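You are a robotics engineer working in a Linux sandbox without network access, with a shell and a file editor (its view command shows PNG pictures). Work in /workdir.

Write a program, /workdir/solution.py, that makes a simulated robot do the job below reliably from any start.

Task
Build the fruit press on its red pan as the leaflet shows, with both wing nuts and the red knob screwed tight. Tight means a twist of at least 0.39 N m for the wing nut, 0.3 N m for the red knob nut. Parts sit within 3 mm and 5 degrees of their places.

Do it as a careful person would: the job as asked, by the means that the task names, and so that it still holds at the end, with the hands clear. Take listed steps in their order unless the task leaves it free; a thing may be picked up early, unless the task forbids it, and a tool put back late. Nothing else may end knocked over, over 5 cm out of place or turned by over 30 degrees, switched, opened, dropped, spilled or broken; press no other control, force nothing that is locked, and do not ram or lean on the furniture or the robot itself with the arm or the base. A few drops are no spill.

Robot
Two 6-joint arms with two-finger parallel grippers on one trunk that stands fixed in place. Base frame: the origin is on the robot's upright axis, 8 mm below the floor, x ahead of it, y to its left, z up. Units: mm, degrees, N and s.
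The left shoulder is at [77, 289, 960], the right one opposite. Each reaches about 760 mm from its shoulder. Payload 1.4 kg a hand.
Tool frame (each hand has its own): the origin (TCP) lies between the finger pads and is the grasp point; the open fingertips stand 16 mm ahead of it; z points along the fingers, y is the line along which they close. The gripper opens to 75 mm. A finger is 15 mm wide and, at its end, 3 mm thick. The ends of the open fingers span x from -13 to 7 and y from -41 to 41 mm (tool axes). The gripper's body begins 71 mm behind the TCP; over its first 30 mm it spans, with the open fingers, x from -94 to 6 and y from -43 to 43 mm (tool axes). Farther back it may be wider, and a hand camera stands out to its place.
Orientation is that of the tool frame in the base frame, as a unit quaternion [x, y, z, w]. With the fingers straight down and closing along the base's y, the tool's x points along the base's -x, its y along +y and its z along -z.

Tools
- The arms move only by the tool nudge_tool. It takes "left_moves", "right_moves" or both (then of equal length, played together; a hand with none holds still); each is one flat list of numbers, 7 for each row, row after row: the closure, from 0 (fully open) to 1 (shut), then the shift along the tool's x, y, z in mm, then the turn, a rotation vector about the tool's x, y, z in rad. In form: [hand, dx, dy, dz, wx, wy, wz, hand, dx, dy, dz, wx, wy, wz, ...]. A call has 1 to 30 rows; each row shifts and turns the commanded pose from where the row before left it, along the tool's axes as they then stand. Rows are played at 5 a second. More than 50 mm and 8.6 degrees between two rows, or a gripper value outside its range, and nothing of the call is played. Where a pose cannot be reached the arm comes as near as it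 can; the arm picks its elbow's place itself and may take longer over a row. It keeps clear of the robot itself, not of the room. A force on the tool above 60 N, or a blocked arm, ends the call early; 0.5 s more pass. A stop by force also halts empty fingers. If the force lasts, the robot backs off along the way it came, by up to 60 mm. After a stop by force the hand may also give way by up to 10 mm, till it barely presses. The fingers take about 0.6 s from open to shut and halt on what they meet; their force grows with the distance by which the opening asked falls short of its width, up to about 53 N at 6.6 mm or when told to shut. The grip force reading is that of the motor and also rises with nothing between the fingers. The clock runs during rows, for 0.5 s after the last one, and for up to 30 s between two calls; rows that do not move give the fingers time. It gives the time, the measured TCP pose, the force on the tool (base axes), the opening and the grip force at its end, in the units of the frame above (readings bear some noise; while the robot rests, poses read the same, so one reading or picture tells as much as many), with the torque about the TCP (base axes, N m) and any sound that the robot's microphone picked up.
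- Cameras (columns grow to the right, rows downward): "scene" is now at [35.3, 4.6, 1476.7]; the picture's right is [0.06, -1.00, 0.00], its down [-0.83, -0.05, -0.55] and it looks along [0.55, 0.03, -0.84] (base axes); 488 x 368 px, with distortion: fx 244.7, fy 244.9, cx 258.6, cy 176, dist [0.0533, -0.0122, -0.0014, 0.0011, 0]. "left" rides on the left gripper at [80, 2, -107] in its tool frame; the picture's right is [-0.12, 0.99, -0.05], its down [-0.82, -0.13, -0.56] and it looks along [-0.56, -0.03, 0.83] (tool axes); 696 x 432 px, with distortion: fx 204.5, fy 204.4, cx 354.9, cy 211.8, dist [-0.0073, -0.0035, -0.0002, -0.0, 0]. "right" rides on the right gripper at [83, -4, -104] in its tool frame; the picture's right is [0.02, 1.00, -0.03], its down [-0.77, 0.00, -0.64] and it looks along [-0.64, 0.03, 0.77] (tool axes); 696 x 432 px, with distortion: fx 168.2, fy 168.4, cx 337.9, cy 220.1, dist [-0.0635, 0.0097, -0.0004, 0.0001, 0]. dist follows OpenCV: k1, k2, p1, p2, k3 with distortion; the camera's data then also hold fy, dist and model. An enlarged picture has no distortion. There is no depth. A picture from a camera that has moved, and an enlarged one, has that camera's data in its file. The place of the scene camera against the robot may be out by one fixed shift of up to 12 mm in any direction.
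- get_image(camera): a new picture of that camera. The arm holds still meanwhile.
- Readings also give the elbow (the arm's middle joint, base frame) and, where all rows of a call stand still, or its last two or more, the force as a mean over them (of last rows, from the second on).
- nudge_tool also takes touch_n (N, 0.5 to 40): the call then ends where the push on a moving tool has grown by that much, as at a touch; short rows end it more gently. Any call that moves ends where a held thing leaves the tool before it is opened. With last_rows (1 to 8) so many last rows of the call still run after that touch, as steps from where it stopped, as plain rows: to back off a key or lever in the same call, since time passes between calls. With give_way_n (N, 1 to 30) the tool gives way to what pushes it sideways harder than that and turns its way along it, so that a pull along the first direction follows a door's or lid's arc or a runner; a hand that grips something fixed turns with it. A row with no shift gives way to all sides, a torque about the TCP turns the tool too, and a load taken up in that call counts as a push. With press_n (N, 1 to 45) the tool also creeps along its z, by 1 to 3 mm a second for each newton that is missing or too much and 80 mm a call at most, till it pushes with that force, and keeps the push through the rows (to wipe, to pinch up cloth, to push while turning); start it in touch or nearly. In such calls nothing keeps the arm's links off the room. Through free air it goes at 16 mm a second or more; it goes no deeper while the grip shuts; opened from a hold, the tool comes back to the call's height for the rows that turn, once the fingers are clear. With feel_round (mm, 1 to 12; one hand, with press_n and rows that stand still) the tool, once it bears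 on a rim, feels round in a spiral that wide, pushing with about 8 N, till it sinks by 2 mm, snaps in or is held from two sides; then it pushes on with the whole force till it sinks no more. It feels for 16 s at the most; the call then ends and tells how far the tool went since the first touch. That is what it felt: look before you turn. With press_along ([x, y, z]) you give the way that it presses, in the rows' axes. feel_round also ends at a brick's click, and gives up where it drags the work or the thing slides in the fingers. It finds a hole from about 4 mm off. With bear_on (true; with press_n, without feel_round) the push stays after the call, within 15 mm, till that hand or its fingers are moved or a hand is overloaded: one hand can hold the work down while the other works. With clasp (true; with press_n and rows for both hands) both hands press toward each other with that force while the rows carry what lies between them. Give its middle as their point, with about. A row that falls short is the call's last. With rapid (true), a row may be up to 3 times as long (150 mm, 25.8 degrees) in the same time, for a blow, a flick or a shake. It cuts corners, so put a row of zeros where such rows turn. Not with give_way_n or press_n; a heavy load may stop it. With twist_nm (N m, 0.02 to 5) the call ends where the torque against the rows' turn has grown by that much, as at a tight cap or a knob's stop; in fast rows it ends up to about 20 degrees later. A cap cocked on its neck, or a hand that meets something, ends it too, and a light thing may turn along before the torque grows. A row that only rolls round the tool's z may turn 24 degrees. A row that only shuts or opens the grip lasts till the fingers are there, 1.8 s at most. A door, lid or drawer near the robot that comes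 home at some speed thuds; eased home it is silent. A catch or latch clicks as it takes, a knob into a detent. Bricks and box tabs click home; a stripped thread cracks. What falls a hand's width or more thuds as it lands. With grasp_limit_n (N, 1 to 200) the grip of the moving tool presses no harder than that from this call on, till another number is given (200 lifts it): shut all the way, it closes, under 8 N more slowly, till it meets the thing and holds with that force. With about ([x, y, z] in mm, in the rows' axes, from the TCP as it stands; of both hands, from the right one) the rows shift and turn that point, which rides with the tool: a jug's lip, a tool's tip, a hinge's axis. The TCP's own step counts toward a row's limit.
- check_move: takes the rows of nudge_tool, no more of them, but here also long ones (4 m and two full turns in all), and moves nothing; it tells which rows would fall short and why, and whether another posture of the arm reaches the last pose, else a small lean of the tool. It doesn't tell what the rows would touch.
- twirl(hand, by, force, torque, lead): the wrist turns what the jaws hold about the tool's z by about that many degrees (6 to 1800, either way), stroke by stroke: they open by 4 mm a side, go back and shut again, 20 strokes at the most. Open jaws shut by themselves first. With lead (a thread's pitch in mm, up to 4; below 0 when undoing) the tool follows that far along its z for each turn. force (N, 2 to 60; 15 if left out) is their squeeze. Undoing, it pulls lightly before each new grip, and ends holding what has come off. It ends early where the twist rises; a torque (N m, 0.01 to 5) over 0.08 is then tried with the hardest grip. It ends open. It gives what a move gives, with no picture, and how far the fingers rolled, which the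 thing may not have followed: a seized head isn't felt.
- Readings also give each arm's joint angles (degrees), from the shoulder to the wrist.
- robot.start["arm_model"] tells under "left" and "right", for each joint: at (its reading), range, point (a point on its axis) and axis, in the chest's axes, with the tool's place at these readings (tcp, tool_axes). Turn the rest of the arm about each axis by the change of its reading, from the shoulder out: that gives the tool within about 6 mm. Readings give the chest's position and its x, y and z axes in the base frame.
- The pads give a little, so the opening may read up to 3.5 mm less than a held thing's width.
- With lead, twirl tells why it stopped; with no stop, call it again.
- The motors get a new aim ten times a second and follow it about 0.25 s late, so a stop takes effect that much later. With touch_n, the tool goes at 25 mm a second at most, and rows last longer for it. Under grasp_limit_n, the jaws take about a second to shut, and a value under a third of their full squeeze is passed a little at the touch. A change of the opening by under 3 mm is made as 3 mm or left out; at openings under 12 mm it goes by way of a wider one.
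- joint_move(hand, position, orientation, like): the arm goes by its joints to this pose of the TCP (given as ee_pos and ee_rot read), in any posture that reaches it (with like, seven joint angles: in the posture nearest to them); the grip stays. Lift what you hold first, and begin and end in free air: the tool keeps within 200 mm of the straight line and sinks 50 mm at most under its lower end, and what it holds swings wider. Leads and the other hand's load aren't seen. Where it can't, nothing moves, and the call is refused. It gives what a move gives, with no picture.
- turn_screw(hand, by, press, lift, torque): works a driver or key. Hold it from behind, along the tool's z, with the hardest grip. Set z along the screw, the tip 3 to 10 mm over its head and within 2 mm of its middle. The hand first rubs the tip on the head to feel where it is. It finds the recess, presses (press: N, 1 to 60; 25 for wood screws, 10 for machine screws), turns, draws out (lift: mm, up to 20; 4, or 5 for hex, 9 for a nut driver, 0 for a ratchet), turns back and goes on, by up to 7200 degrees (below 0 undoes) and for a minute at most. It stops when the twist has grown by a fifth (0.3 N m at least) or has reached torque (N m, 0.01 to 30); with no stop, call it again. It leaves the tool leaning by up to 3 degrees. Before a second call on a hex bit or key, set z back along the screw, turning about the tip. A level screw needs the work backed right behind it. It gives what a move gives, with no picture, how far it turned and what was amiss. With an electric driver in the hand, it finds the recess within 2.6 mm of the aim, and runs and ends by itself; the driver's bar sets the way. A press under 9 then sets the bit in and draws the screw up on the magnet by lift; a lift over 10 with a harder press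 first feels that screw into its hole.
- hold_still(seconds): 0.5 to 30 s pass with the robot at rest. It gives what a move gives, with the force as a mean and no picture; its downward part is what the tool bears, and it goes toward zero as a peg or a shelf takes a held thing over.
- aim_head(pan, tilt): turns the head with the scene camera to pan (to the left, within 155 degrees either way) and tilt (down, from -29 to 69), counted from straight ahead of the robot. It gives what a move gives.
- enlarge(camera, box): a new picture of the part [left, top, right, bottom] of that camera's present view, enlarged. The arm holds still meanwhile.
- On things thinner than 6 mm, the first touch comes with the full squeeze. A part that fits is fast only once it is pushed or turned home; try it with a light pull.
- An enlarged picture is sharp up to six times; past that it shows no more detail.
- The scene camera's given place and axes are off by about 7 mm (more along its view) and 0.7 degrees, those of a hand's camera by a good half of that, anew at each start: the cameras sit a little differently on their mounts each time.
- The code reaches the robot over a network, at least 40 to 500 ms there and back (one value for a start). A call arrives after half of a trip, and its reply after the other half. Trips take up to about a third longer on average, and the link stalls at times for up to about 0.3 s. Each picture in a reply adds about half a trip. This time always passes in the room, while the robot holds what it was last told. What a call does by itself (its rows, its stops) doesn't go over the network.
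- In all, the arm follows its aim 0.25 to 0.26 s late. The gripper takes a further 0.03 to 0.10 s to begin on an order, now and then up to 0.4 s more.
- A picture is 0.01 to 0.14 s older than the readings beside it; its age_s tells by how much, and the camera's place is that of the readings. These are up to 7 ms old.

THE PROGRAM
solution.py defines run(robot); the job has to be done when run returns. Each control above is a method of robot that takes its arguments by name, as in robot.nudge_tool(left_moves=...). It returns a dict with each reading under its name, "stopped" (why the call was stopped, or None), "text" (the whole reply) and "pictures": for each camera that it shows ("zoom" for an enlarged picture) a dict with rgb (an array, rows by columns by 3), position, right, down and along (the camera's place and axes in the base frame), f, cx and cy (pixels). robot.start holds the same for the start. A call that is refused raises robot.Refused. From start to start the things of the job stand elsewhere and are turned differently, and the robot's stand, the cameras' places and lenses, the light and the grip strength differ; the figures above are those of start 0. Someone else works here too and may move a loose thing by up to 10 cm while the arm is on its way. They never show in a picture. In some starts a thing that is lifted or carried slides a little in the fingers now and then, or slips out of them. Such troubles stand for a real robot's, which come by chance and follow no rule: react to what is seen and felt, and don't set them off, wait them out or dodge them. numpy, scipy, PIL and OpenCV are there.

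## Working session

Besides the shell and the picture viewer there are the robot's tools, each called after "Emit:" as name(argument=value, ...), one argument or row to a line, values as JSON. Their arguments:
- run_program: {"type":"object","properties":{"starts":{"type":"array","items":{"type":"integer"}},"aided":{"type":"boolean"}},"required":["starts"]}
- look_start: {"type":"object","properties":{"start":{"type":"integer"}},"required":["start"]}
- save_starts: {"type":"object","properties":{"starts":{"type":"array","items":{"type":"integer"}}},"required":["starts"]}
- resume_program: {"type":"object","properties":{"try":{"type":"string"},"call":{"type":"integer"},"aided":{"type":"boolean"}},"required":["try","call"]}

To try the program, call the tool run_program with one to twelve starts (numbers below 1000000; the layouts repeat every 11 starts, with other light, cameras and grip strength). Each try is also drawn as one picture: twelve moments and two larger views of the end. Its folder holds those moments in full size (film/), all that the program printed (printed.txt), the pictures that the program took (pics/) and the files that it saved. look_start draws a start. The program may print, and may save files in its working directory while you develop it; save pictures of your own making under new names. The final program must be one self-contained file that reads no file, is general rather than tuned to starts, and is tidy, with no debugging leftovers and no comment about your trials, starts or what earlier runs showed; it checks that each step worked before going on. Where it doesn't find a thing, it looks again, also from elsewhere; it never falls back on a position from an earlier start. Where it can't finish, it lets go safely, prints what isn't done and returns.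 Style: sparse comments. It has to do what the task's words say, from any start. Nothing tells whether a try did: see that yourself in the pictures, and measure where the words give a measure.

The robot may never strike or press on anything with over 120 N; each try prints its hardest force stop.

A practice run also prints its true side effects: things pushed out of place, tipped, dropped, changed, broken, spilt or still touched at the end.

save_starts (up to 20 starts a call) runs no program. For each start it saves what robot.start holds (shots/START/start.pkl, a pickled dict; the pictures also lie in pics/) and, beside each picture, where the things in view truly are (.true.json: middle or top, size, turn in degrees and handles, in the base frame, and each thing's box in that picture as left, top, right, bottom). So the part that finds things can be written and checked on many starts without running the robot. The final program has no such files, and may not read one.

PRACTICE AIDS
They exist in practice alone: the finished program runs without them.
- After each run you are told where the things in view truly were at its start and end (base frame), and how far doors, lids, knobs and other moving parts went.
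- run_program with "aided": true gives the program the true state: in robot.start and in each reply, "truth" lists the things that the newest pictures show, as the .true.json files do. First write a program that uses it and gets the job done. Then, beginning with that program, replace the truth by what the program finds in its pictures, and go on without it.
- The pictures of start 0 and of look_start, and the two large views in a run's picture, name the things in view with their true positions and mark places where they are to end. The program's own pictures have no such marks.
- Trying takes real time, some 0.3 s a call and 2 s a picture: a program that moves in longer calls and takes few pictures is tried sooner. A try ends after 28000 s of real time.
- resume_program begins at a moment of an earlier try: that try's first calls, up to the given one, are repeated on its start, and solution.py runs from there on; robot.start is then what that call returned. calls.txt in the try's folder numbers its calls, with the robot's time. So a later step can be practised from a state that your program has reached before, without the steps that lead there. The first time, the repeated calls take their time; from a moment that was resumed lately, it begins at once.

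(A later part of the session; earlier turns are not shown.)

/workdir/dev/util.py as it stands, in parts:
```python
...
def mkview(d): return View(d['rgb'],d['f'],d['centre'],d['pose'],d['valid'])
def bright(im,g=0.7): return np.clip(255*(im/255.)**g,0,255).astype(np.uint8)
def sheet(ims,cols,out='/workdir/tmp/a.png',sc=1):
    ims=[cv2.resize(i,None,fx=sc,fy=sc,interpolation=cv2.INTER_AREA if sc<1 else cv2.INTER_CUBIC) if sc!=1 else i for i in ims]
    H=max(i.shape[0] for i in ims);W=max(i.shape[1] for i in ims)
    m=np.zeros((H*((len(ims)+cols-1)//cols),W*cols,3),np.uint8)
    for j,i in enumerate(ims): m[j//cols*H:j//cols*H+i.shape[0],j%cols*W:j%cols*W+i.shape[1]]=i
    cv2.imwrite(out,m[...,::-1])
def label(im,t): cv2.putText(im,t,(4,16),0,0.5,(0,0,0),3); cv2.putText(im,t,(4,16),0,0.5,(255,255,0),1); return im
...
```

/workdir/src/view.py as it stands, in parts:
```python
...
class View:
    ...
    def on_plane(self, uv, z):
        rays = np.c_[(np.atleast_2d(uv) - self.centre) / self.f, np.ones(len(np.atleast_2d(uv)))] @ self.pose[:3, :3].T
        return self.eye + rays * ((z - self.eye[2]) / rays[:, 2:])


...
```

```bash
cd /workdir && cat src/arm.py src/view.py
```

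```text
class Trouble(Exception):
    """A step didn't work."""


PLAY = np.radians(0.09)
JOINT_LOW = np.radians([-140, -60, 16, -85, -80, -115])
JOINT_HIGH = np.radians([140, 110, 165, 85, 80, 115])
FULL_SPAN = 513.0


def sag(hand, q):
    """How far the links hang beyond the motors' readings."""
    tool, points, axes = chain(hand, q)
    masses = [(1, 1.5, (points[1] + points[2]) / 2), (2, 1.0, (points[2] + points[3]) / 2),
              (3, 0.45, points[3]), (4, 0.4, points[4]), (5, 1.0, points[4] + 60 * tool[:3, 2])]
    torque = np.zeros(6)
    for last, mass, at in masses:
        lever = at - points[:last + 1]
        torque[:last + 1] += 0.00981 * mass * (axes[:last + 1, 1] * lever[:, 0] - axes[:last + 1, 0] * lever[:, 1])
    angles = torque * [0, 0.035, 0, 0.29, 0.6, 0]
    angles[4] += 0.1 * np.tanh(torque[4] / 0.05)
    return np.radians(angles)


def fused_joints(hand, reply):
    """Joint angles from the rounded joint and pose readings together."""
    q = read_joints(hand, reply)
    tool, points, axes = chain(hand, q)
    jacobian = np.vstack([np.cross(axes, tool[:3, 3] - points).T, axes.T, np.eye(6)])
    weight = 1 / np.r_[[0.12] * 3, [0.0007] * 3, [0.0006] * 6]
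    miss = np.r_[gap(read_pose(hand, reply), tool), np.zeros(6)]
    return q + np.linalg.lstsq(jacobian * weight[:, None], miss * weight, rcond=None)[0]


def camera_pose(picture):
    u, _, v = np.linalg.svd(np.column_stack([picture["right"], picture["down"], picture["along"]]))
    return pose(picture["position"], u @ v)


def eased(count):
    """Fractions of a path that start and end slowly."""
    speed = np.minimum(1, np.minimum(np.arange(1, count + 1), np.arange(count, 0, -1)) / 2.5)
    return np.cumsum(speed) / speed.sum()


class Arm:
    """One arm: the commanded pose, the readings, and the calibrated model of where it truly is."""

    def __init__(self, rig, hand):
        self.rig, self.hand = rig, hand
        start = rig.robot.start
        self.q = fused_joints(hand, start)
        self.aim = fk(hand, self.q)
        self.offset, self.base = np.zeros(6), np.eye(4)
        self.mount = inv(self.aim) @ camera_pose(start["pictures"][hand])
        self.bias = np.zeros(6)
        self.slack, self.closure, self.width = 0.0, 0.0, start[hand + "_width"]
        self.force, self.torque = np.zeros(3), np.zeros(3)
        self.goal = self.tool()
        self.held = None

    def true_pose(self, q, slack=0.0):
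        return self.base @ fk(self.hand, q + self.offset + sag(self.hand, q + self.offset) + [slack, 0, 0, 0, 0, 0])

    def tool(self):
        return self.true_pose(self.q, self.slack)

    def joints_for(self, tool):
        q = ik(self.hand, inv(self.base) @ tool)[0]
        return q - self.offset - sag(self.hand, q)

    def margin(self, tool):
        """Degrees left to the nearest joint limit or to full stretch; negative when out of reach."""
        q, span = ik(self.hand, inv(self.base) @ tool)
        if span > FULL_SPAN:
            return FULL_SPAN - span - 1
        q = q - self.offset
        left = np.minimum(q - JOINT_LOW, JOINT_HIGH - q)
        left[2] -= np.radians(10)
        return np.degrees(left.min())

    def note(self, reply, passed=()):
        q = fused_joints(self.hand, reply)
        last = self.q[0]
        for angle in [a for a in passed if abs(a - q[0]) > 6 * PLAY] + [q[0]]:
            self.slack = float(np.clip(self.slack - (angle - last), -PLAY, PLAY))
            last = angle
        self.q = q
        self.width = reply[self.hand + "_width"]
        self.force = np.array(reply[self.hand + "_ft_force"])
        self.torque = np.array(reply[self.hand + "_ft_torque"])

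    def run(self, joints, rest=1, **options):
        """Plays motor joint angles, one row each; tells why it stopped, if it did."""
        joints = list(joints) + [joints[-1]] * rest
        for first in range(0, len(joints), 30):
            rows, batch = [], joints[first:first + 30]
            for q in batch:
                target = fk(self.hand, q + self.bias)
                step = inv(self.aim) @ target
                rows += [self.closure, *step[:3, 3], *rotvec(step[:3, :3])]
                self.aim = target
            reply = self.rig.robot.nudge_tool(**{self.hand + "_moves": [float(x) for x in rows]}, **options)
            self.rig.note(reply, self, [q[0] for q in batch])
            if reply["stopped"]:
                self.aim, self.bias, self.goal = fk(self.hand, self.q), np.zeros(6), self.tool()
                return reply["stopped"]
        return None

    def follow(self, path, speed=40.0, turn=0.14, **options):
        """Moves along path(0..1), which gives motor joint angles, within so many mm and rad a row."""
        marks = np.linspace(0, 1, 41)
        poses = [fk(self.hand, path(s)) for s in marks]
        steps = np.array([gap(b, a) for a, b in zip(poses, poses[1:])])
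        cost = np.maximum(np.linalg.norm(steps[:, :3], axis=1) / speed, np.linalg.norm(steps[:, 3:], axis=1) / turn)
        total = np.r_[0, np.cumsum(cost + 1e-6)]
        count = int(np.ceil(total[-1] + min(1.8, total[-1] * 1.2) + 0.01))
        joints = [path(s) for s in np.interp(eased(count) * total[-1], total, marks)]
        self.goal = self.true_pose(joints[-1])
        return self.run(joints, **options)

    def swing(self, *stops, **options):
        """Through the given motor joint angles, straight in joint space."""
        corners = np.array([ik(self.hand, self.aim)[0], *stops])
        self.bias = np.zeros(6)
        marks = np.r_[0, np.cumsum(np.abs(np.diff(corners, axis=0)).max(axis=1) + 1e-6)]
        return self.follow(lambda s: np.array([np.interp(s * marks[-1], marks, c) for c in corners.T]), **options)

    def glide(self, target, speed=20.0, **options):
        """In a straight line to a true tool pose."""
        start = self.goal
        step = gap(target, start)
        return self.follow(lambda s: self.joints_for(nudged(start, s * step)), speed, **options)

    def open_to(self, width, rest=2, **options):
        self.closure = float(np.clip(1 - width / 75, 0, 1))
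        return self.run([ik(self.hand, self.aim)[0] - self.bias], rest, **options)


class Rig:
    """The robot: both arms and the scene camera."""

    def __init__(self, robot):
        self.robot = robot
        self.arms = {hand: Arm(self, hand) for hand in SIDE}
        self.scene = camera_pose(robot.start["pictures"]["scene"])
        self.lens = {name: {k: v for k, v in picture.items() if k != "rgb"} | {"size": picture["rgb"].shape[1::-1]}
                     for name, picture in robot.start["pictures"].items()}
        self.reply = robot.start

    def note(self, reply, mover=None, passed=()):
        self.reply = reply
        for arm in self.arms.values():
            arm.note(reply, passed if arm is mover else ())

    def camera(self, name):
        return self.scene if name == "scene" else self.arms[name].tool() @ self.arms[name].mount

    def rebase(self, change):
        self.scene = change @ self.scene
        for arm in self.arms.values():
            arm.base, arm.goal = change @ arm.base, change @ arm.goal


def lens_matrix(lens):
    return np.array([[lens["f"], 0, lens["cx"] - 0.5], [0, lens.get("fy", lens["f"]), lens["cy"] - 0.5], [0, 0, 1]])


def distorted(lens, rays):
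    points = np.c_[rays, np.ones(len(rays))]
    return cv2.projectPoints(points, np.zeros(3), np.zeros(3), lens_matrix(lens),
                             np.array(lens.get("dist", [0] * 5), float))[0][:, 0]


class View:
    """An undistorted picture with the pose of its camera and whatever of the robot blocks it."""

    def __init__(self, rgb, f, centre, camera, valid=None):
        self.rgb, self.f, self.centre, self.pose = rgb, f, np.asarray(centre, float), camera
        self.valid = np.ones(rgb.shape[:2], bool) if valid is None else valid
        self.blocks = []
        self._tone = None

    @classmethod
    def of(cls, picture, camera):
        rgb, matrix = picture["rgb"], lens_matrix(picture)
        valid = None
        if "dist" in picture:
            flat = matrix.copy()
            flat[1, 1] = flat[0, 0]
            u, v = cv2.initUndistortRectifyMap(matrix, np.array(picture["dist"], float), None, flat,
                                               rgb.shape[1::-1], cv2.CV_32FC1)
            valid = (u > 0) & (v > 0) & (u < rgb.shape[1] - 1) & (v < rgb.shape[0] - 1)
            rgb = cv2.remap(rgb, u, v, cv2.INTER_CUBIC, borderMode=cv2.BORDER_REPLICATE)
        return cls(rgb, picture["f"], matrix[:2, 2], camera, valid)

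    @property
    def eye(self):
        return self.pose[:3, 3]

    def project(self, points):
        local = apply(inv(self.pose), points)
        depth = np.maximum(local[..., 2], 1e-3)
        return local[..., :2] / depth[..., None] * self.f + self.centre, local[..., 2]

    def inside(self, uv, border=2):
        height, width = self.valid.shape
        u, v = uv[..., 0], uv[..., 1]
        ok = (u >= border) & (v >= border) & (u < width - border - 1) & (v < height - border - 1)
        return ok & self.valid[np.clip(v, 0, height - 1).astype(int), np.clip(u, 0, width - 1).astype(int)]

    def on_plane(self, uv, z):
        rays = np.c_[(np.atleast_2d(uv) - self.centre) / self.f, np.ones(len(np.atleast_2d(uv)))] @ self.pose[:3, :3].T
        return self.eye + rays * ((z - self.eye[2]) / rays[:, 2:])


def features(view, keep):
    grey = cv2.cvtColor(view.rgb, cv2.COLOR_RGB2GRAY)
    sift = cv2.SIFT_create(2000, contrastThreshold=0.02, enable_precise_upscale=True)
    keys, codes = sift.detectAndCompute(grey, (keep & view.valid).astype(np.uint8))
    if len(keys) < 20:
        return np.zeros((0, 2)), np.zeros((0, 128), np.float32), np.zeros(0)
    rays = (np.array([k.pt for k in keys]) - view.centre) / view.f
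    weight = view.f / np.sqrt(np.maximum(1, np.array([k.size for k in keys]) / 4))
    return rays, np.sqrt(codes / codes.sum(axis=1, keepdims=True)), weight


def tracks(views, found):
    """Chains matching features; gives each sighting's view, point number, ray and weight."""
    first = np.cumsum([0] + [len(f[0]) for f in found])
    links = []
    for i, j in itertools.combinations(range(len(views)), 2):
        if views[i].pose[:3, 2] @ views[j].pose[:3, 2] < 0.4 or min(len(found[i][0]), len(found[j][0])) < 20:
            continue
        likeness = found[i][1] @ found[j][1].T
        rows, best = np.arange(len(likeness)), likeness.argmax(axis=1)
        top = likeness[rows, best]
        mutual = likeness.max(axis=0)[best] <= top
        likeness[rows, best] = 0
        good = np.flatnonzero(mutual & (1 - top < 0.68 * (1 - likeness.max(axis=1))))
        if len(good) < 14:
            continue
        _, agree = cv2.findEssentialMat(found[i][0][good], found[j][0][best[good]], np.eye(3), cv2.USAC_ACCURATE,
                                        0.999, 1 / min(views[i].f, views[j].f))
        if agree is not None and agree.sum() >= 13 and agree.mean() > 0.35:
            links += [(-top[k], first[i] + k, first[j] + best[k]) for k in good[agree[:, 0] > 0]]
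    owner = np.repeat(np.arange(len(views)), np.diff(first))
    group = {}
    for _, a, b in sorted(links):
        one, other = group.setdefault(a, {owner[a]: a}), group.setdefault(b, {owner[b]: b})
        if not one.keys() & other.keys():
            one.update(other)
            group.update({k: one for k in other.values()})
    chains = [list(g.values()) for g in {id(g): g for g in group.values()}.values() if len(g) >= 2]
    if len(chains) < 100:
        raise Trouble("the cameras show too little to calibrate the arms")
    members = np.concatenate(chains)
    number = np.repeat(np.arange(len(chains)), [len(c) for c in chains])
    return (owner[members], number, np.vstack([f[0] for f in found])[members],
            np.concatenate([f[2] for f in found])[members])


def summed(index, values, count):
    total = np.zeros((count,) + values.shape[1:])
    np.add.at(total, index, values)
    return total


def triangulate(cameras, seen_by, number, rays):
    count = number.max() + 1
    way = unit(np.einsum("nij,nj->ni", cameras[seen_by, :3, :3], np.c_[rays, np.ones(len(rays))]))
    across = np.eye(3) - way[:, :, None] * way[:, None]
    eyes = cameras[seen_by, :3, 3]
    lhs = summed(number, across + 3e-4 * np.eye(3), count)
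    rhs = summed(number, np.einsum("nij,nj->ni", across, eyes) + 3e-4 * (eyes + 1000 * way), count)
    return np.linalg.solve(lhs, rhs[..., None])[..., 0]


def adjust(model, spread, firmness, seen_by, number, rays, weight):
    """Bundle adjustment in which model(errors) predicts the cameras to within firmness."""
    errors = np.zeros(len(spread))
    cameras = model(errors)
    size, count = 6 * len(cameras), number.max() + 1
    tie = 1 / np.ravel(firmness) ** 2
    rows = np.broadcast_to(6 * seen_by[:, None, None] + np.arange(6)[:, None], (len(rays), 6, 3)).ravel()
    columns = np.broadcast_to(3 * number[:, None, None] + np.arange(3), (len(rays), 6, 3)).ravel()
    for turn in range(32):
        expected = model(errors)
        if turn in (0, 3, 6, 10, 14, 20):
            points = triangulate(cameras, seen_by, number, rays)
            slope = np.column_stack([np.ravel([gap(a, b) for a, b in zip(model(errors + 0.01 * d), expected)]) /
                                     (0.01 * s) for d, s in zip(np.diag(spread), spread)])
        axes = cameras[seen_by, :3, :3]
        reach = points[number] - cameras[seen_by, :3, 3]
        local = np.einsum("nji,nj->ni", axes, reach)
        depth = np.maximum(local[:, 2:], 40)
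        miss = (local[:, :2] / depth - rays) * weight[:, None]
        by_local = np.concatenate([np.tile(np.eye(2), (len(rays), 1, 1)), -(local[:, :2] / depth)[..., None]], axis=2)
        by_point = np.einsum("nij,nkj->nik", by_local, axes) * (weight[:, None] / depth)[..., None]
        by_camera = np.concatenate([-by_point, np.cross(by_point, reach[:, None])], axis=2)
        off = np.linalg.norm(miss, axis=1)
        trust = (local[:, 2] > 40) / (1 + (off / max(0.5, 15 * 0.78 ** turn)) ** 2) / 0.4 ** 2
        pair = lambda a, b: np.einsum("n,nia,nib->nab", trust, a, b)
        pull = lambda a: np.einsum("n,nia,ni->na", trust, a, miss)
        point_block = summed(number, pair(by_point, by_point), count)
        point_block = np.linalg.inv(point_block * (1 + 1e-5 * np.eye(3)) + 1e-5 * np.eye(3))
        point_block = sparse.bsr_matrix((point_block, np.arange(count), np.arange(count + 1))).tocsr()
        point_pull = summed(number, pull(by_point), count).ravel()
        mixed = sparse.csr_matrix((pair(by_camera, by_point).ravel(), (rows, columns)), shape=(size, 3 * count))
        link = np.hstack([np.eye(size), -slope])
        stray = np.ravel([gap(a, b) for a, b in zip(cameras, expected)])
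        lhs = link.T @ (link * tie[:, None]) + np.diag(np.r_[np.zeros(size), spread ** -2])
        rhs = link.T @ (tie * stray) + np.r_[np.zeros(size), errors / spread ** 2]
        lhs[:size, :size] += (sparse.block_diag(list(summed(seen_by, pair(by_camera, by_camera), len(cameras)))) -
                              mixed @ point_block @ mixed.T).toarray()
        rhs[:size] += summed(seen_by, pull(by_camera), len(cameras)).ravel() - mixed @ (point_block @ point_pull)
        step = -np.linalg.solve(lhs, rhs)
        points = points - (point_block @ (point_pull + mixed.T @ step[:size])).reshape(-1, 3)
        cameras = np.array([nudged(c, d) for c, d in zip(cameras, step[:size].reshape(-1, 6))])
        errors = errors + step[size:]
    return errors, cameras, np.bincount(seen_by, off < 1, len(cameras))


def calibrate(rig, shots, scene_view):
    """Finds the arms' joint offsets, bases and camera mounts, and the scene camera's pose, from pictures of the room."""
    views = [view for _, _, _, view in shots] + [scene_view]
    found = []
    for arm, _, _, view in shots:
        dark = np.percentile([v.rgb.max(axis=2) for a, _, _, v in shots if a is arm], 70, axis=0) < 105
        dark[:int(view.centre[1] - 0.15 * view.f)] = False
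        found.append(features(view, cv2.dilate(dark.astype(np.uint8), np.ones((21, 21))) == 0))
    found.append(features(scene_view, True))
    arms = list(rig.arms.values())
    mounts, scene = [arm.mount for arm in arms], rig.scene
    spread = np.r_[np.tile(np.r_[np.radians([0.3, 0.7, 0.7, 2.5, 2.5, 3]), [8] * 3, [0.012] * 3, 3, 3, 6, [0.008] * 3], 2),
                   [7] * 3, [0.01] * 3]

    def model(errors):
        for arm, mount, own in zip(arms, mounts, errors[:36].reshape(2, 18)):
            arm.offset = own[:6]
            arm.base = nudged(pose(base_of(arm.hand)), own[6:12]) @ pose(-base_of(arm.hand))
            arm.mount = mount @ nudged(np.eye(4), own[12:])
        return np.array([arm.true_pose(q, slack) @ arm.mount for arm, q, slack, _ in shots] +
                        [nudged(scene, errors[36:])])

    firmness = [[0.35] * 3 + [0.0012] * 3] * len(views)
    errors, cameras, support = adjust(model, spread, firmness, *tracks(views, found))
    model(errors)
    for view, camera in zip(views, cameras):
        view.pose = camera
    rig.scene = cameras[-1]
    for arm in arms:
        arm.goal = arm.true_pose(ik(arm.hand, arm.aim)[0])
    return support


def box_around(rig, name, points, most):
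    """The box of a camera's plain picture that holds the points, enlarging no more than most times."""
    lens = rig.lens[name]
    local = apply(inv(rig.camera(name)), points)
    rays = local[:, :2] / np.maximum(local[:, 2:], 20)
    size = np.array(lens["size"])
    uv = np.clip(distorted(lens, np.clip(rays, -0.55 * size / lens["f"], 0.55 * size / lens["f"])), 0, size)
    half = np.maximum(np.ptp(uv, axis=0), size / most) / 2
    middle = np.clip((uv.min(axis=0) + uv.max(axis=0)) / 2, half, size - half)
    return middle - half, middle + half


def enlarged(rig, name, low, high):
    box = [int(v) for v in np.r_[np.floor(low), np.ceil(high)].clip(0, np.tile(rig.lens[name]["size"], 2))]
    return View.of(rig.robot.enlarge(camera=name, box=box)["pictures"]["zoom"], rig.camera(name))


def mosaic(rig, points, f):
    """One scene picture of focal length f, put together from enlargements that cover the points."""
    lens = rig.lens["scene"]
    low, high = box_around(rig, "scene", points, 6)
    tile = np.array(lens["size"]) * lens["f"] / f
    counts = np.maximum(1, np.ceil((high - low) / tile - 0.1)).astype(int)
    step = (high - low) / counts
    tiles = [enlarged(rig, "scene", low + step * k - 2, low + step * np.add(k, 1) + 2) for k in np.ndindex(*counts)]
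    if len(tiles) == 1:
        return tiles[0]
    corners = np.array([(np.array([[0, 0], t.rgb.shape[1::-1]]) - t.centre) / t.f for t in tiles]).reshape(-1, 2)
    centre, size = -corners.min(axis=0) * f, tuple(int(v) for v in np.ptp(corners, axis=0) * f)
    total, weight = np.zeros(size[::-1] + (3,), np.float32), np.zeros(size[::-1], np.float32)
    for view in tiles:
        warp = np.c_[np.eye(2) * f / view.f, centre - view.centre * f / view.f]
        fade = np.minimum(ndimage.distance_transform_edt(np.pad(view.valid, 1))[1:-1, 1:-1] - 1, 12)
        fade = cv2.warpAffine(fade.astype(np.float32), warp, size)
        total += fade[..., None] * cv2.warpAffine(view.rgb, warp, size, flags=cv2.INTER_CUBIC,
                                                  borderMode=cv2.BORDER_REPLICATE)
        weight += fade
    rgb = np.clip(total / np.maximum(weight, 1e-6)[..., None], 0, 255).astype(np.uint8)
    return View(rgb, f, centre, rig.scene, ndimage.binary_erosion(weight > 0.5, iterations=3))


PARK = np.radians([-60, 0, 95, 70, 0, 0])
CALIBRATION = np.radians([
    [-31, -22, 97, 71, -7, -61], [-9, 31, 57, 79, -27, -102], [46, 1, 113, 63, 45, -83], [51, 30, 77, 72, 53, -83],
    [43, -9, 124, 16, 34, -76], [10, -39, 116, 65, 22, -51], [49, -41, 140, 28, 15, 101], [44, 27, 48, 79, 19, 91],
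    [6, 2, 105, 49, -51, 32], [-10, 12, 104, 61, -57, 108], [-24, 14, 103, 77, -45, 72]])


def mirrored(arm, q):
    side = SIDE[arm.hand]
    return q * [side, 1, 1, 1, side, side]


def tour(rig):
    """Pictures from many postures high over the table; leaves both arms parked."""
    shots = []
    for arm in rig.arms.values():
        arm.swing(mirrored(arm, PARK))
    for arm in rig.arms.values():
        for q in CALIBRATION:
            arm.swing(mirrored(arm, q), rest=2)
            picture = rig.robot.get_image(camera=arm.hand)["pictures"][arm.hand]
            shots.append((arm, arm.q, arm.slack, View.of(picture, camera_pose(picture))))
        arm.swing(mirrored(arm, PARK))
    return shots
```

```bash
cd /workdir && cat dev/util.py tmp/common.py tmp/t4.py mont.py; ls shots/0 shots/0/pics; cat shots/0/pics/000_scene.true.json | head -c 3000
```

```text
import sys,pickle; sys.path.insert(0,'/workdir/dev')
from lib import *
np.set_printoptions(precision=2,suppress=True,linewidth=200)
def mkview(d): return View(d['rgb'],d['f'],d['centre'],d['pose'],d['valid'])
def bright(im,g=0.7): return np.clip(255*(im/255.)**g,0,255).astype(np.uint8)
def sheet(ims,cols,out='/workdir/tmp/a.png',sc=1):
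    ims=[cv2.resize(i,None,fx=sc,fy=sc,interpolation=cv2.INTER_AREA if sc<1 else cv2.INTER_CUBIC) if sc!=1 else i for i in ims]
    H=max(i.shape[0] for i in ims);W=max(i.shape[1] for i in ims)
    m=np.zeros((H*((len(ims)+cols-1)//cols),W*cols,3),np.uint8)
    for j,i in enumerate(ims): m[j//cols*H:j//cols*H+i.shape[0],j%cols*W:j%cols*W+i.shape[1]]=i
    cv2.imwrite(out,m[...,::-1])
def label(im,t): cv2.putText(im,t,(4,16),0,0.5,(0,0,0),3); cv2.putText(im,t,(4,16),0,0.5,(255,255,0),1); return im
def ortho(v,O,ex,ey,xr,yr,ppm,step=10,g=0.7):
    xs=np.arange(xr[0],xr[1],1/ppm); ys=np.arange(yr[1],yr[0],-1/ppm)
    P=np.array(O)+xs[None,:,None]*np.array(ex)+ys[:,None,None]*np.array(ey)
    uv=v.project(P)[0].astype(np.float32); im=bright(cv2.remap(v.rgb,uv[...,0],uv[...,1],cv2.INTER_CUBIC),g); o=im.copy()
    for x in range(int(np.ceil(xr[0]/step))*step,int(xr[1]),step):
        u=int(round((x-xr[0])*ppm)); cv2.line(o,(u,0),(u,len(ys)),(255,0,255) if x==0 else (0,255,255),1)
    for y in range(int(np.ceil(yr[0]/step))*step,int(yr[1]),step):
        w=int(round((yr[1]-y)*ppm)); cv2.line(o,(0,w),(len(xs),w),(255,0,255) if y==0 else (0,255,255),1)
    im=cv2.addWeighted(im,.68,o,.32,0); k=step*(1 if step*ppm>=30 else 2)
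    for x in range(int(np.ceil(xr[0]/k))*k,int(xr[1]),k): cv2.putText(im,str(x),(int((x-xr[0])*ppm)-8,len(ys)-4),0,0.38,(255,255,0),1)
    for y in range(int(np.ceil(yr[0]/k))*k,int(yr[1]),k): cv2.putText(im,str(y),(1,int((yr[1]-y)*ppm)+4),0,0.38,(255,255,0),1)
    return im
import pickle, time
np.set_printoptions(precision=2,suppress=True,linewidth=200)
def state(rig): return dict(scene=rig.scene,arms={h:{k:v for k,v in a.__dict__.items() if k!='rig'} for h,a in rig.arms.items()})
def vd(v): return {k:x for k,x in v.__dict__.items() if k in('rgb','f','centre','pose','valid')}
def run(robot):
    rig=Rig(robot); shots=tour(rig)
    sv=mosaic(rig,np.array([[x,y,z] for x in (320,800) for y in (-380,520) for z in (745,800)]),950)
    print(calibrate(rig,shots,sv).astype(int))
    out=[dict(name='cal',h=s[0].hand,v=vd(s[3])) for s in shots]+[dict(name='scene',h='scene',v=vd(sv))]
    L,R=rig.arms['left'],rig.arms['right']
    def shoot(a,name,X,rad,most=7):
        h=a if a=='scene' else a.hand
        C=rig.camera(h); y=apply(inv(C),X)
        l=rig.lens[h]
        if y[2]<20 or abs(y[0]/y[2])*l['f']>l['size'][0]*.46 or abs(y[1]/y[2])*l['f']>l['size'][1]*.46: return
        pts=np.array(X)+rad*np.vstack([C[:3,:2].T,-C[:3,:2].T])
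        v=enlarged(rig,h,*box_around(rig,h,pts,most))
        out.append(dict(h=h,name=name,v=vd(v),T={k:a.tool() for k,a in rig.arms.items()},w={k:a.width for k,a in rig.arms.items()}))
    def view(a,az,tilt,roll,p):
        R_=leaning(np.radians(az),np.radians(tilt))@rot_z(np.radians(roll)); T=pose(p,R_)
        if a.margin(T)<0: print('notok',az,tilt,roll,p); return False
        def high(T):
            q=a.joints_for(T)
            while fk(a.hand,q)[2,3]<1020: q=q-np.radians([0,1,0,0,0,0])
            return q
        a.swing(high(a.goal),high(T),a.joints_for(T),rest=2); return True
    front=[('bar',[381,52,800],95),('spindle',[381,52,825],40),('nutL',[343,135,762],28),('knob',[345,48,762],25),('nutR',[352,3,762],28)]
    for az,t,ro,p in [(-30,5,0,[400,40,900]),(-30,5,80,[350,60,900]),(-30,5,-80,[360,60,900]),(-30,30,0,[340,70,890]),(-70,25,0,[340,60,880]),(10,25,0,[350,60,880]),(-30,25,0,[290,110,830])]:
        if view(L,az,t,ro,p):
            for f in front: shoot(L,*f)
    for az,t,ro,p in [(-20,40,0,[560,100,980]),(-20,10,0,[450,130,930]),(-10,30,0,[470,100,880]),(-60,25,0,[500,150,975])]:
        if view(L,az,t,ro,p):
            shoot(L,'pan',[570,83,760],105); shoot(L,'rodL',[580,170,915],22); shoot(L,'rodR',[561,-5,915],22)
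    for az,t,ro,p in [(10,0,0,[440,380,880]),(10,5,90,[420,330,880]),(10,20,0,[400,380,840])]:
        if view(L,az,t,ro,p): shoot(L,'hoop',[414,365,762],90); shoot(L,'hoopeye',[411,277,762],30)
    for az,t,ro,p in [(10,20,0,[570,390,870]),(10,15,80,[560,360,870]),(10,35,0,[530,380,850])]:
        if view(L,az,t,ro,p): shoot(L,'ring',[574,381,762],90); shoot(L,'ringeye',[519,313,762],30)
    view(L,10,20,0,[380,380,1000]); L.swing(mirrored(L,PARK))
    rt=[('plate',[408,-158,815],80),('handle',[385,-275,765],50),('sleeveS',[477,-321,774],30),('sleeveL',[522,-255,783],40),('stave',[573,-178,800],55),('stave',[472,-121,800],55)]
    for az,t,ro,p in [(10,5,0,[440,-250,920]),(10,5,-90,[420,-220,920]),(10,25,0,[330,-270,850]),(50,30,0,[380,-290,900])]:
        if view(R,az,t,ro,p):
            for f in rt: shoot(R,*f)
    view(R,10,20,0,[380,-300,1000]); R.swing(mirrored(R,PARK))
    for f in front+rt+[('pan',[570,83,800],130),('ring',[574,381,762],90),('hoop',[414,365,762],90)]: shoot('scene',*f,most=6)
    def show(a,d,p,eye):
        best=(-99,None); w=unit(np.array(p)-eye); d=unit(d)
        R0=Rotation.align_vectors([w],[d])[0].as_matrix()
        for k in range(72):
            Rk=rot(w*k*np.pi/36)@R0; T=pose(np.array(p)+Rk@[20,0,50],Rk)
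            if T[2,3]>1000 and a.margin(T)>best[0]: best=(a.margin(T),T)
        if best[0]<0: print('cannot show',d,best[0]); return False
        a.swing(a.joints_for(best[1]),rest=2); return True
    for d in ([0,1,0],[0,-1,0],[1,0,0],[-1,0,0],[1,0,1],[1,1,0.3],[-1,1,0],[1,0,-0.5]):
        for p in ([450,60,1110],[350,0,1150],[300,50,1100],[250,50,1200]):
            if show(L,d,p,rig.scene[:3,3]):
                shoot('scene','grip',apply(L.tool(),[-10,0,-90]),130); shoot('scene','fing',apply(L.tool(),[-15,0,-30]),55); break
    L.open_to(0,4); shoot('scene','gripc',apply(L.tool(),[-10,0,-70]),110); shoot(L,'self',apply(L.tool(),[-15,0,-30]),75)
    L.open_to(75,4); shoot(L,'self',apply(L.tool(),[-15,0,-30]),75);shoot(R,'self',apply(R.tool(),[-15,0,-30]),75)
    pickle.dump(out,open('data.pkl','wb'))
import sys
from PIL import Image
def mont(files,out,cols=2,scale=1.0):
    ims=[Image.open(f).convert('RGB') for f in files]
    ims=[i.resize((int(i.width*scale),int(i.height*scale)),Image.LANCZOS) for i in ims]
    W=max(i.width for i in ims);H=max(i.height for i in ims)
    rows=(len(ims)+cols-1)//cols
    m=Image.new('RGB',(W*cols,H*rows))
    for j,i in enumerate(ims): m.paste(i,((j%cols)*W,(j//cols)*H))
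    m.save(out)
if __name__=='__main__':
    mont(sys.argv[4:],sys.argv[1],int(sys.argv[2]),float(sys.argv[3]))
shots/0:
pics
start.pkl

shots/0/pics:
000_left.json
000_left.png
000_left.true.json
000_right.json
000_right.png
000_right.true.json
000_scene.json
000_scene.png
000_scene.true.json
{"time_s": 0.0, "things": [{"name": "press pan", "centre": [570.0, 83.0, 839.0], "size": [233.0, 176.0, 181.0], "yaw": -96.0, "tilt": 0, "foot_top_z": [748.0, 929.0], "box": [231, 127, 280, 178]}, {"name": "foot ring", "centre": [574.0, 381.0, 762.0], "size": [200.0, 122.0, 17.0], "yaw": -129.0, "tilt": 0, "foot_top_z": [754.0, 770.0], "box": [147, 140, 185, 172]}, {"name": "oak stave", "centre": [499.0, -147.0, 800.0], "size": [32.0, 11.0, 93.0], "yaw": -137.0, "tilt": 0, "foot_top_z": [753.0, 846.0], "box": [309, 161, 321, 183]}, {"name": "oak stave", "centre": [573.0, -178.0, 800.0], "size": [32.0, 11.0, 93.0], "yaw": -81.0, "tilt": 0, "foot_top_z": [753.0, 846.0], "box": [315, 145, 330, 164]}, {"name": "oak stave", "centre": [472.0, -121.0, 800.0], "size": [32.0, 11.0, 93.0], "yaw": 86.0, "tilt": 0, "foot_top_z": [753.0, 846.0], "box": [300, 169, 314, 188]}, {"name": "oak stave", "centre": [688.0, -291.0, 795.0], "size": [32.0, 11.0, 93.0], "yaw": 127.0, "tilt": 0, "foot_top_z": [748.0, 842.0], "box": [342, 122, 358, 144]}, {"name": "oak stave", "centre": [663.0, -112.0, 795.0], "size": [32.0, 11.0, 93.0], "yaw": 3.0, "tilt": 0, "foot_top_z": [748.0, 842.0], "box": [297, 125, 305, 148]}, {"name": "oak stave", "centre": [727.0, -131.0, 795.0], "size": [32.0, 11.0, 93.0], "yaw": -101.0, "tilt": 0, "foot_top_z": [748.0, 842.0], "box": [301, 114, 312, 134]}, {"name": "oak stave", "centre": [772.0, -175.0, 795.0], "size": [32.0, 11.0, 93.0], "yaw": 62.0, "tilt": 0, "foot_top_z": [748.0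, 842.0], "box": [310, 106, 323, 127]}, {"name": "oak stave", "centre": [678.0, -192.0, 795.0], "size": [32.0, 11.0, 93.0], "yaw": 173.0, "tilt": 0, "foot_top_z": [748.0, 842.0], "box": [319, 122, 327, 145]}, {"name": "long sleeve", "centre": [522.0, -255.0, 783.0], "size": [18.0, 17.0, 61.0], "yaw": 155.0, "tilt": 0, "foot_top_z": [753.0, 814.0], "box": [339, 164, 350, 178]}, {"name": "short sleeve", "centre": [468.0, -259.0, 774.0], "size": [18.0, 17.0, 42.0], "yaw": -105.0, "tilt": 0, "foot_top_z": [753.0, 795.0], "box": [343, 181, 352, 192]}, {"name": "long sleeve", "centre": [487.0, -203.0, 783.0], "size": [18.0, 17.0, 61.0], "yaw": -140.0, "tilt": 0, "foot_top_z": [753.0, 814.0], "box": [326, 172, 335, 186]}, {"name": "short sleeve", "centre": [477.0, -321.0, 774.0], "size": [18.0, 17.0, 42.0], "yaw": -8.0, "tilt": 0, "foot_top_z": [753.0, 795.0], "box": [361, 179, 371, 191]}, {"name": "top hoop", "centre": [414.0, 365.0, 762.0], "size": [200.0, 124.0, 17.0], "yaw": -92.0, "tilt": 0, "foot_top_z": [754.0, 770.0], "box": [126, 175, 188, 212]}, {"name": "press plate", "centre": [408.0, -158.0, 815.0], "size": [84.0, 82.0, 124.0], "yaw": 114.0, "tilt": 0, "foot_top_z": [753.0, 877.0], "box": [303, 181, 330, 216]}]}
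```

View /workdir/start0/pics/000_scene.png

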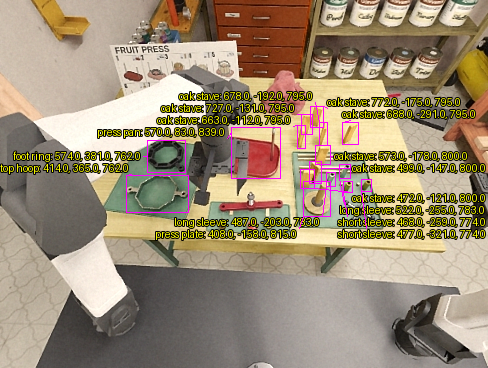

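```bash
cd /workdir && cat > tmp/g.py <<'E'
import sys; sys.path.insert(0,'/workdir/dev')
from util import *
D=pickle.load(open('/workdir/runs/007_start0/data.pkl','rb'))
cv2.imwrite('tmp/a.png',bright(D[22]['v']['rgb'])[...,::-1]); print(D[22]['v']['rgb'].shape)
print([(i,d['name'],d['h'][0]) for i,d in enumerate(D) if i>21])
E
python3 tmp/g.py; ls runs/*/ | head -60; ls pics
```

```text
(573, 1196, 3)
[(22, 'scene', 's'), (23, 'bar', 'l'), (24, 'spindle', 'l'), (25, 'nutL', 'l'), (26, 'knob', 'l'), (27, 'nutR', 'l'), (28, 'bar', 'l'), (29, 'spindle', 'l'), (30, 'nutL', 'l'), (31, 'knob', 'l'), (32, 'nutR', 'l'), (33, 'bar', 'l'), (34, 'spindle', 'l'), (35, 'nutL', 'l'), (36, 'knob', 'l'), (37, 'nutR', 'l'), (38, 'bar', 'l'), (39, 'spindle', 'l'), (40, 'nutL', 'l'), (41, 'knob', 'l'), (42, 'nutR', 'l'), (43, 'bar', 'l'), (44, 'spindle', 'l'), (45, 'knob', 'l'), (46, 'nutR', 'l'), (47, 'bar', 'l'), (48, 'spindle', 'l'), (49, 'nutL', 'l'), (50, 'knob', 'l'), (51, 'nutR', 'l'), (52, 'bar', 'l'), (53, 'spindle', 'l'), (54, 'nutL', 'l'), (55, 'knob', 'l'), (56, 'nutR', 'l'), (57, 'rodL', 'l'), (58, 'rodR', 'l'), (59, 'pan', 'l'), (60, 'rodL', 'l'), (61, 'rodR', 'l'), (62, 'pan', 'l'), (63, 'rodL', 'l'), (64, 'rodR', 'l'), (65, 'pan', 'l'), (66, 'rodL', 'l'), (67, 'rodR', 'l'), (68, 'hoop', 'l'), (69, 'hoopeye', 'l'), (70, 'hoop', 'l'), (71, 'hoopeye', 'l'), (72, 'hoop', 'l'), (73, 'hoopeye', 'l'), (74, 'ring', 'l'), (75, 'ringeye', 'l'), (76, 'ring', 'l'), (77, 'ringeye', 'l'), (78, 'ring', 'l'), (79, 'ringeye', 'l'), (80, 'plate', 'r'), (81, 'handle', 'r'), (82, 'sleeveS', 'r'), (83, 'sleeveL', 'r'), (84, 'stave', 'r'), (85, 'stave', 'r'), (86, 'plate', 'r'), (87, 'handle', 'r'), (88, 'sleeveS', 'r'), (89, 'sleeveL', 'r'), (90, 'stave', 'r'), (91, 'stave', 'r'), (92, 'plate',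 'r'), (93, 'handle', 'r'), (94, 'sleeveS', 'r'), (95, 'sleeveL', 'r'), (96, 'stave', 'r'), (97, 'stave', 'r'), (98, 'plate', 'r'), (99, 'handle', 'r'), (100, 'sleeveS', 'r'), (101, 'sleeveL', 'r'), (102, 'stave', 'r'), (103, 'stave', 'r'), (104, 'bar', 's'), (105, 'spindle', 's'), (106, 'nutL', 's'), (107, 'knob', 's'), (108, 'nutR', 's'), (109, 'plate', 's'), (110, 'handle', 's'), (111, 'sleeveS', 's'), (112, 'sleeveL', 's'), (113, 'stave', 's'), (114, 'stave', 's'), (115, 'pan', 's'), (116, 'ring', 's'), (117, 'hoop', 's'), (118, 'grip', 's'), (119, 'fing', 's'), (120, 'grip', 's'), (121, 'fing', 's'), (122, 'grip', 's'), (123, 'fing', 's'), (124, 'grip', 's'), (125, 'fing', 's'), (126, 'grip', 's'), (127, 'fing', 's'), (128, 'grip', 's'), (129, 'fing', 's'), (130, 'grip', 's'), (131, 'fing', 's'), (132, 'gripc', 's'), (133, 'self', 'l'), (134, 'self', 'l'), (135, 'self', 'r')]
runs/002_start0/:
film
film.png
pics
printed.txt
solution.py

runs/003_start0/:
calls.txt
film
film.png
pics
printed.txt
solution.py

runs/004_start0/:
calls.txt
film
film.png
pics
printed.txt
solution.py

runs/005_start0/:
ba.pkl
calls.txt
data.pkl
film
film.png
pics
printed.txt
solution.py

runs/005_start2/:
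ba.pkl
calls.txt
data.pkl
film
film.png
pics
printed.txt
solution.py

runs/006_start0/:
calls.txt
data.pkl
film
film.png
pics
printed.txt
solution.py

runs/007_start0/:
calls.txt
data.pkl
film
film.png
pics
printed.txt
solution.py
```

View /workdir/tmp/a.png

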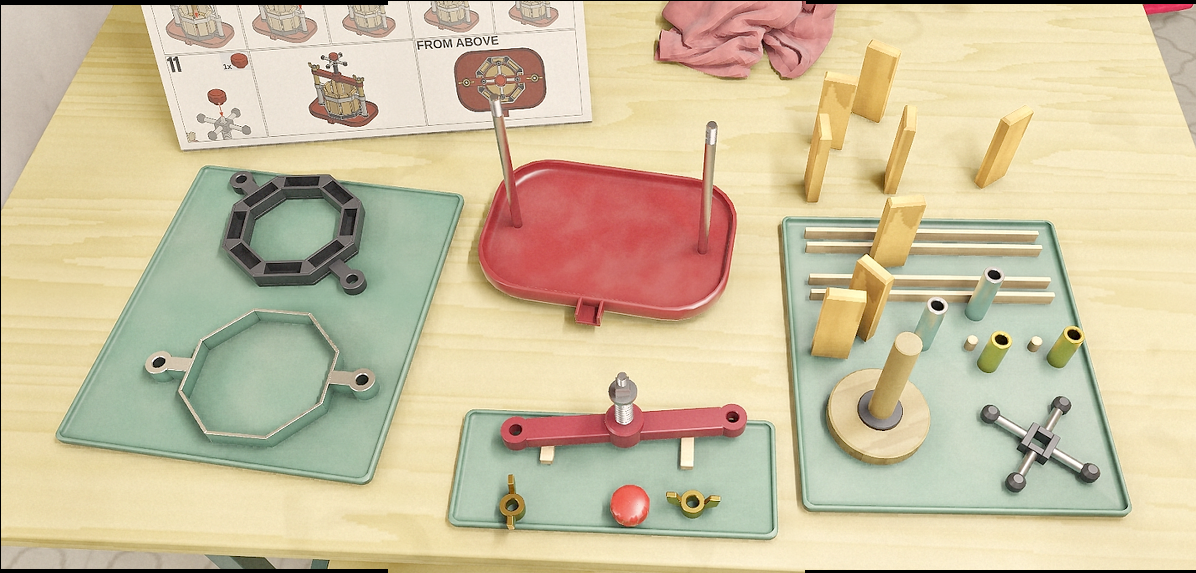

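```bash
cd /workdir && cat > tmp/g.py <<'E'
import sys; sys.path.insert(0,'/workdir/dev')
from util import *
D=pickle.load(open('/workdir/runs/007_start0/data.pkl','rb'))
v=mkview(D[22]['v'])
for n,uv,z in [('nutL',(512,505),765),('knob',(630,500),772),('nutR',(693,502),765),('handle',(1040,443),768),('rodL',(496,100),929),('rodR',(712,124),929),('spindle',(622,376),850),('barL',(515,428),782),('barR',(734,415),782)]:
    print(n,v.on_plane(np.array(uv),z))
ims=[label(bright(D[i]['v']['rgb']),str(i)) for i in (68,69,72,73,74,75,78,79)]
sheet(ims,2,sc=1)
E
python3 tmp/g.py
```

```text
nutL [[301.23 134.63 765.  ]]
knob [[308.03  42.03 772.  ]]
nutR [[311.99  -7.24 765.  ]]
handle [[ 377.6  -286.63  768.  ]]
rodL [[575.52 164.89 929.  ]]
rodR [[559.47  -7.53 929.  ]]
spindle [[374.93  51.2  850.  ]]
barL [[359.57 138.17 782.  ]]
barR [[381.41 -37.4  782.  ]]
```

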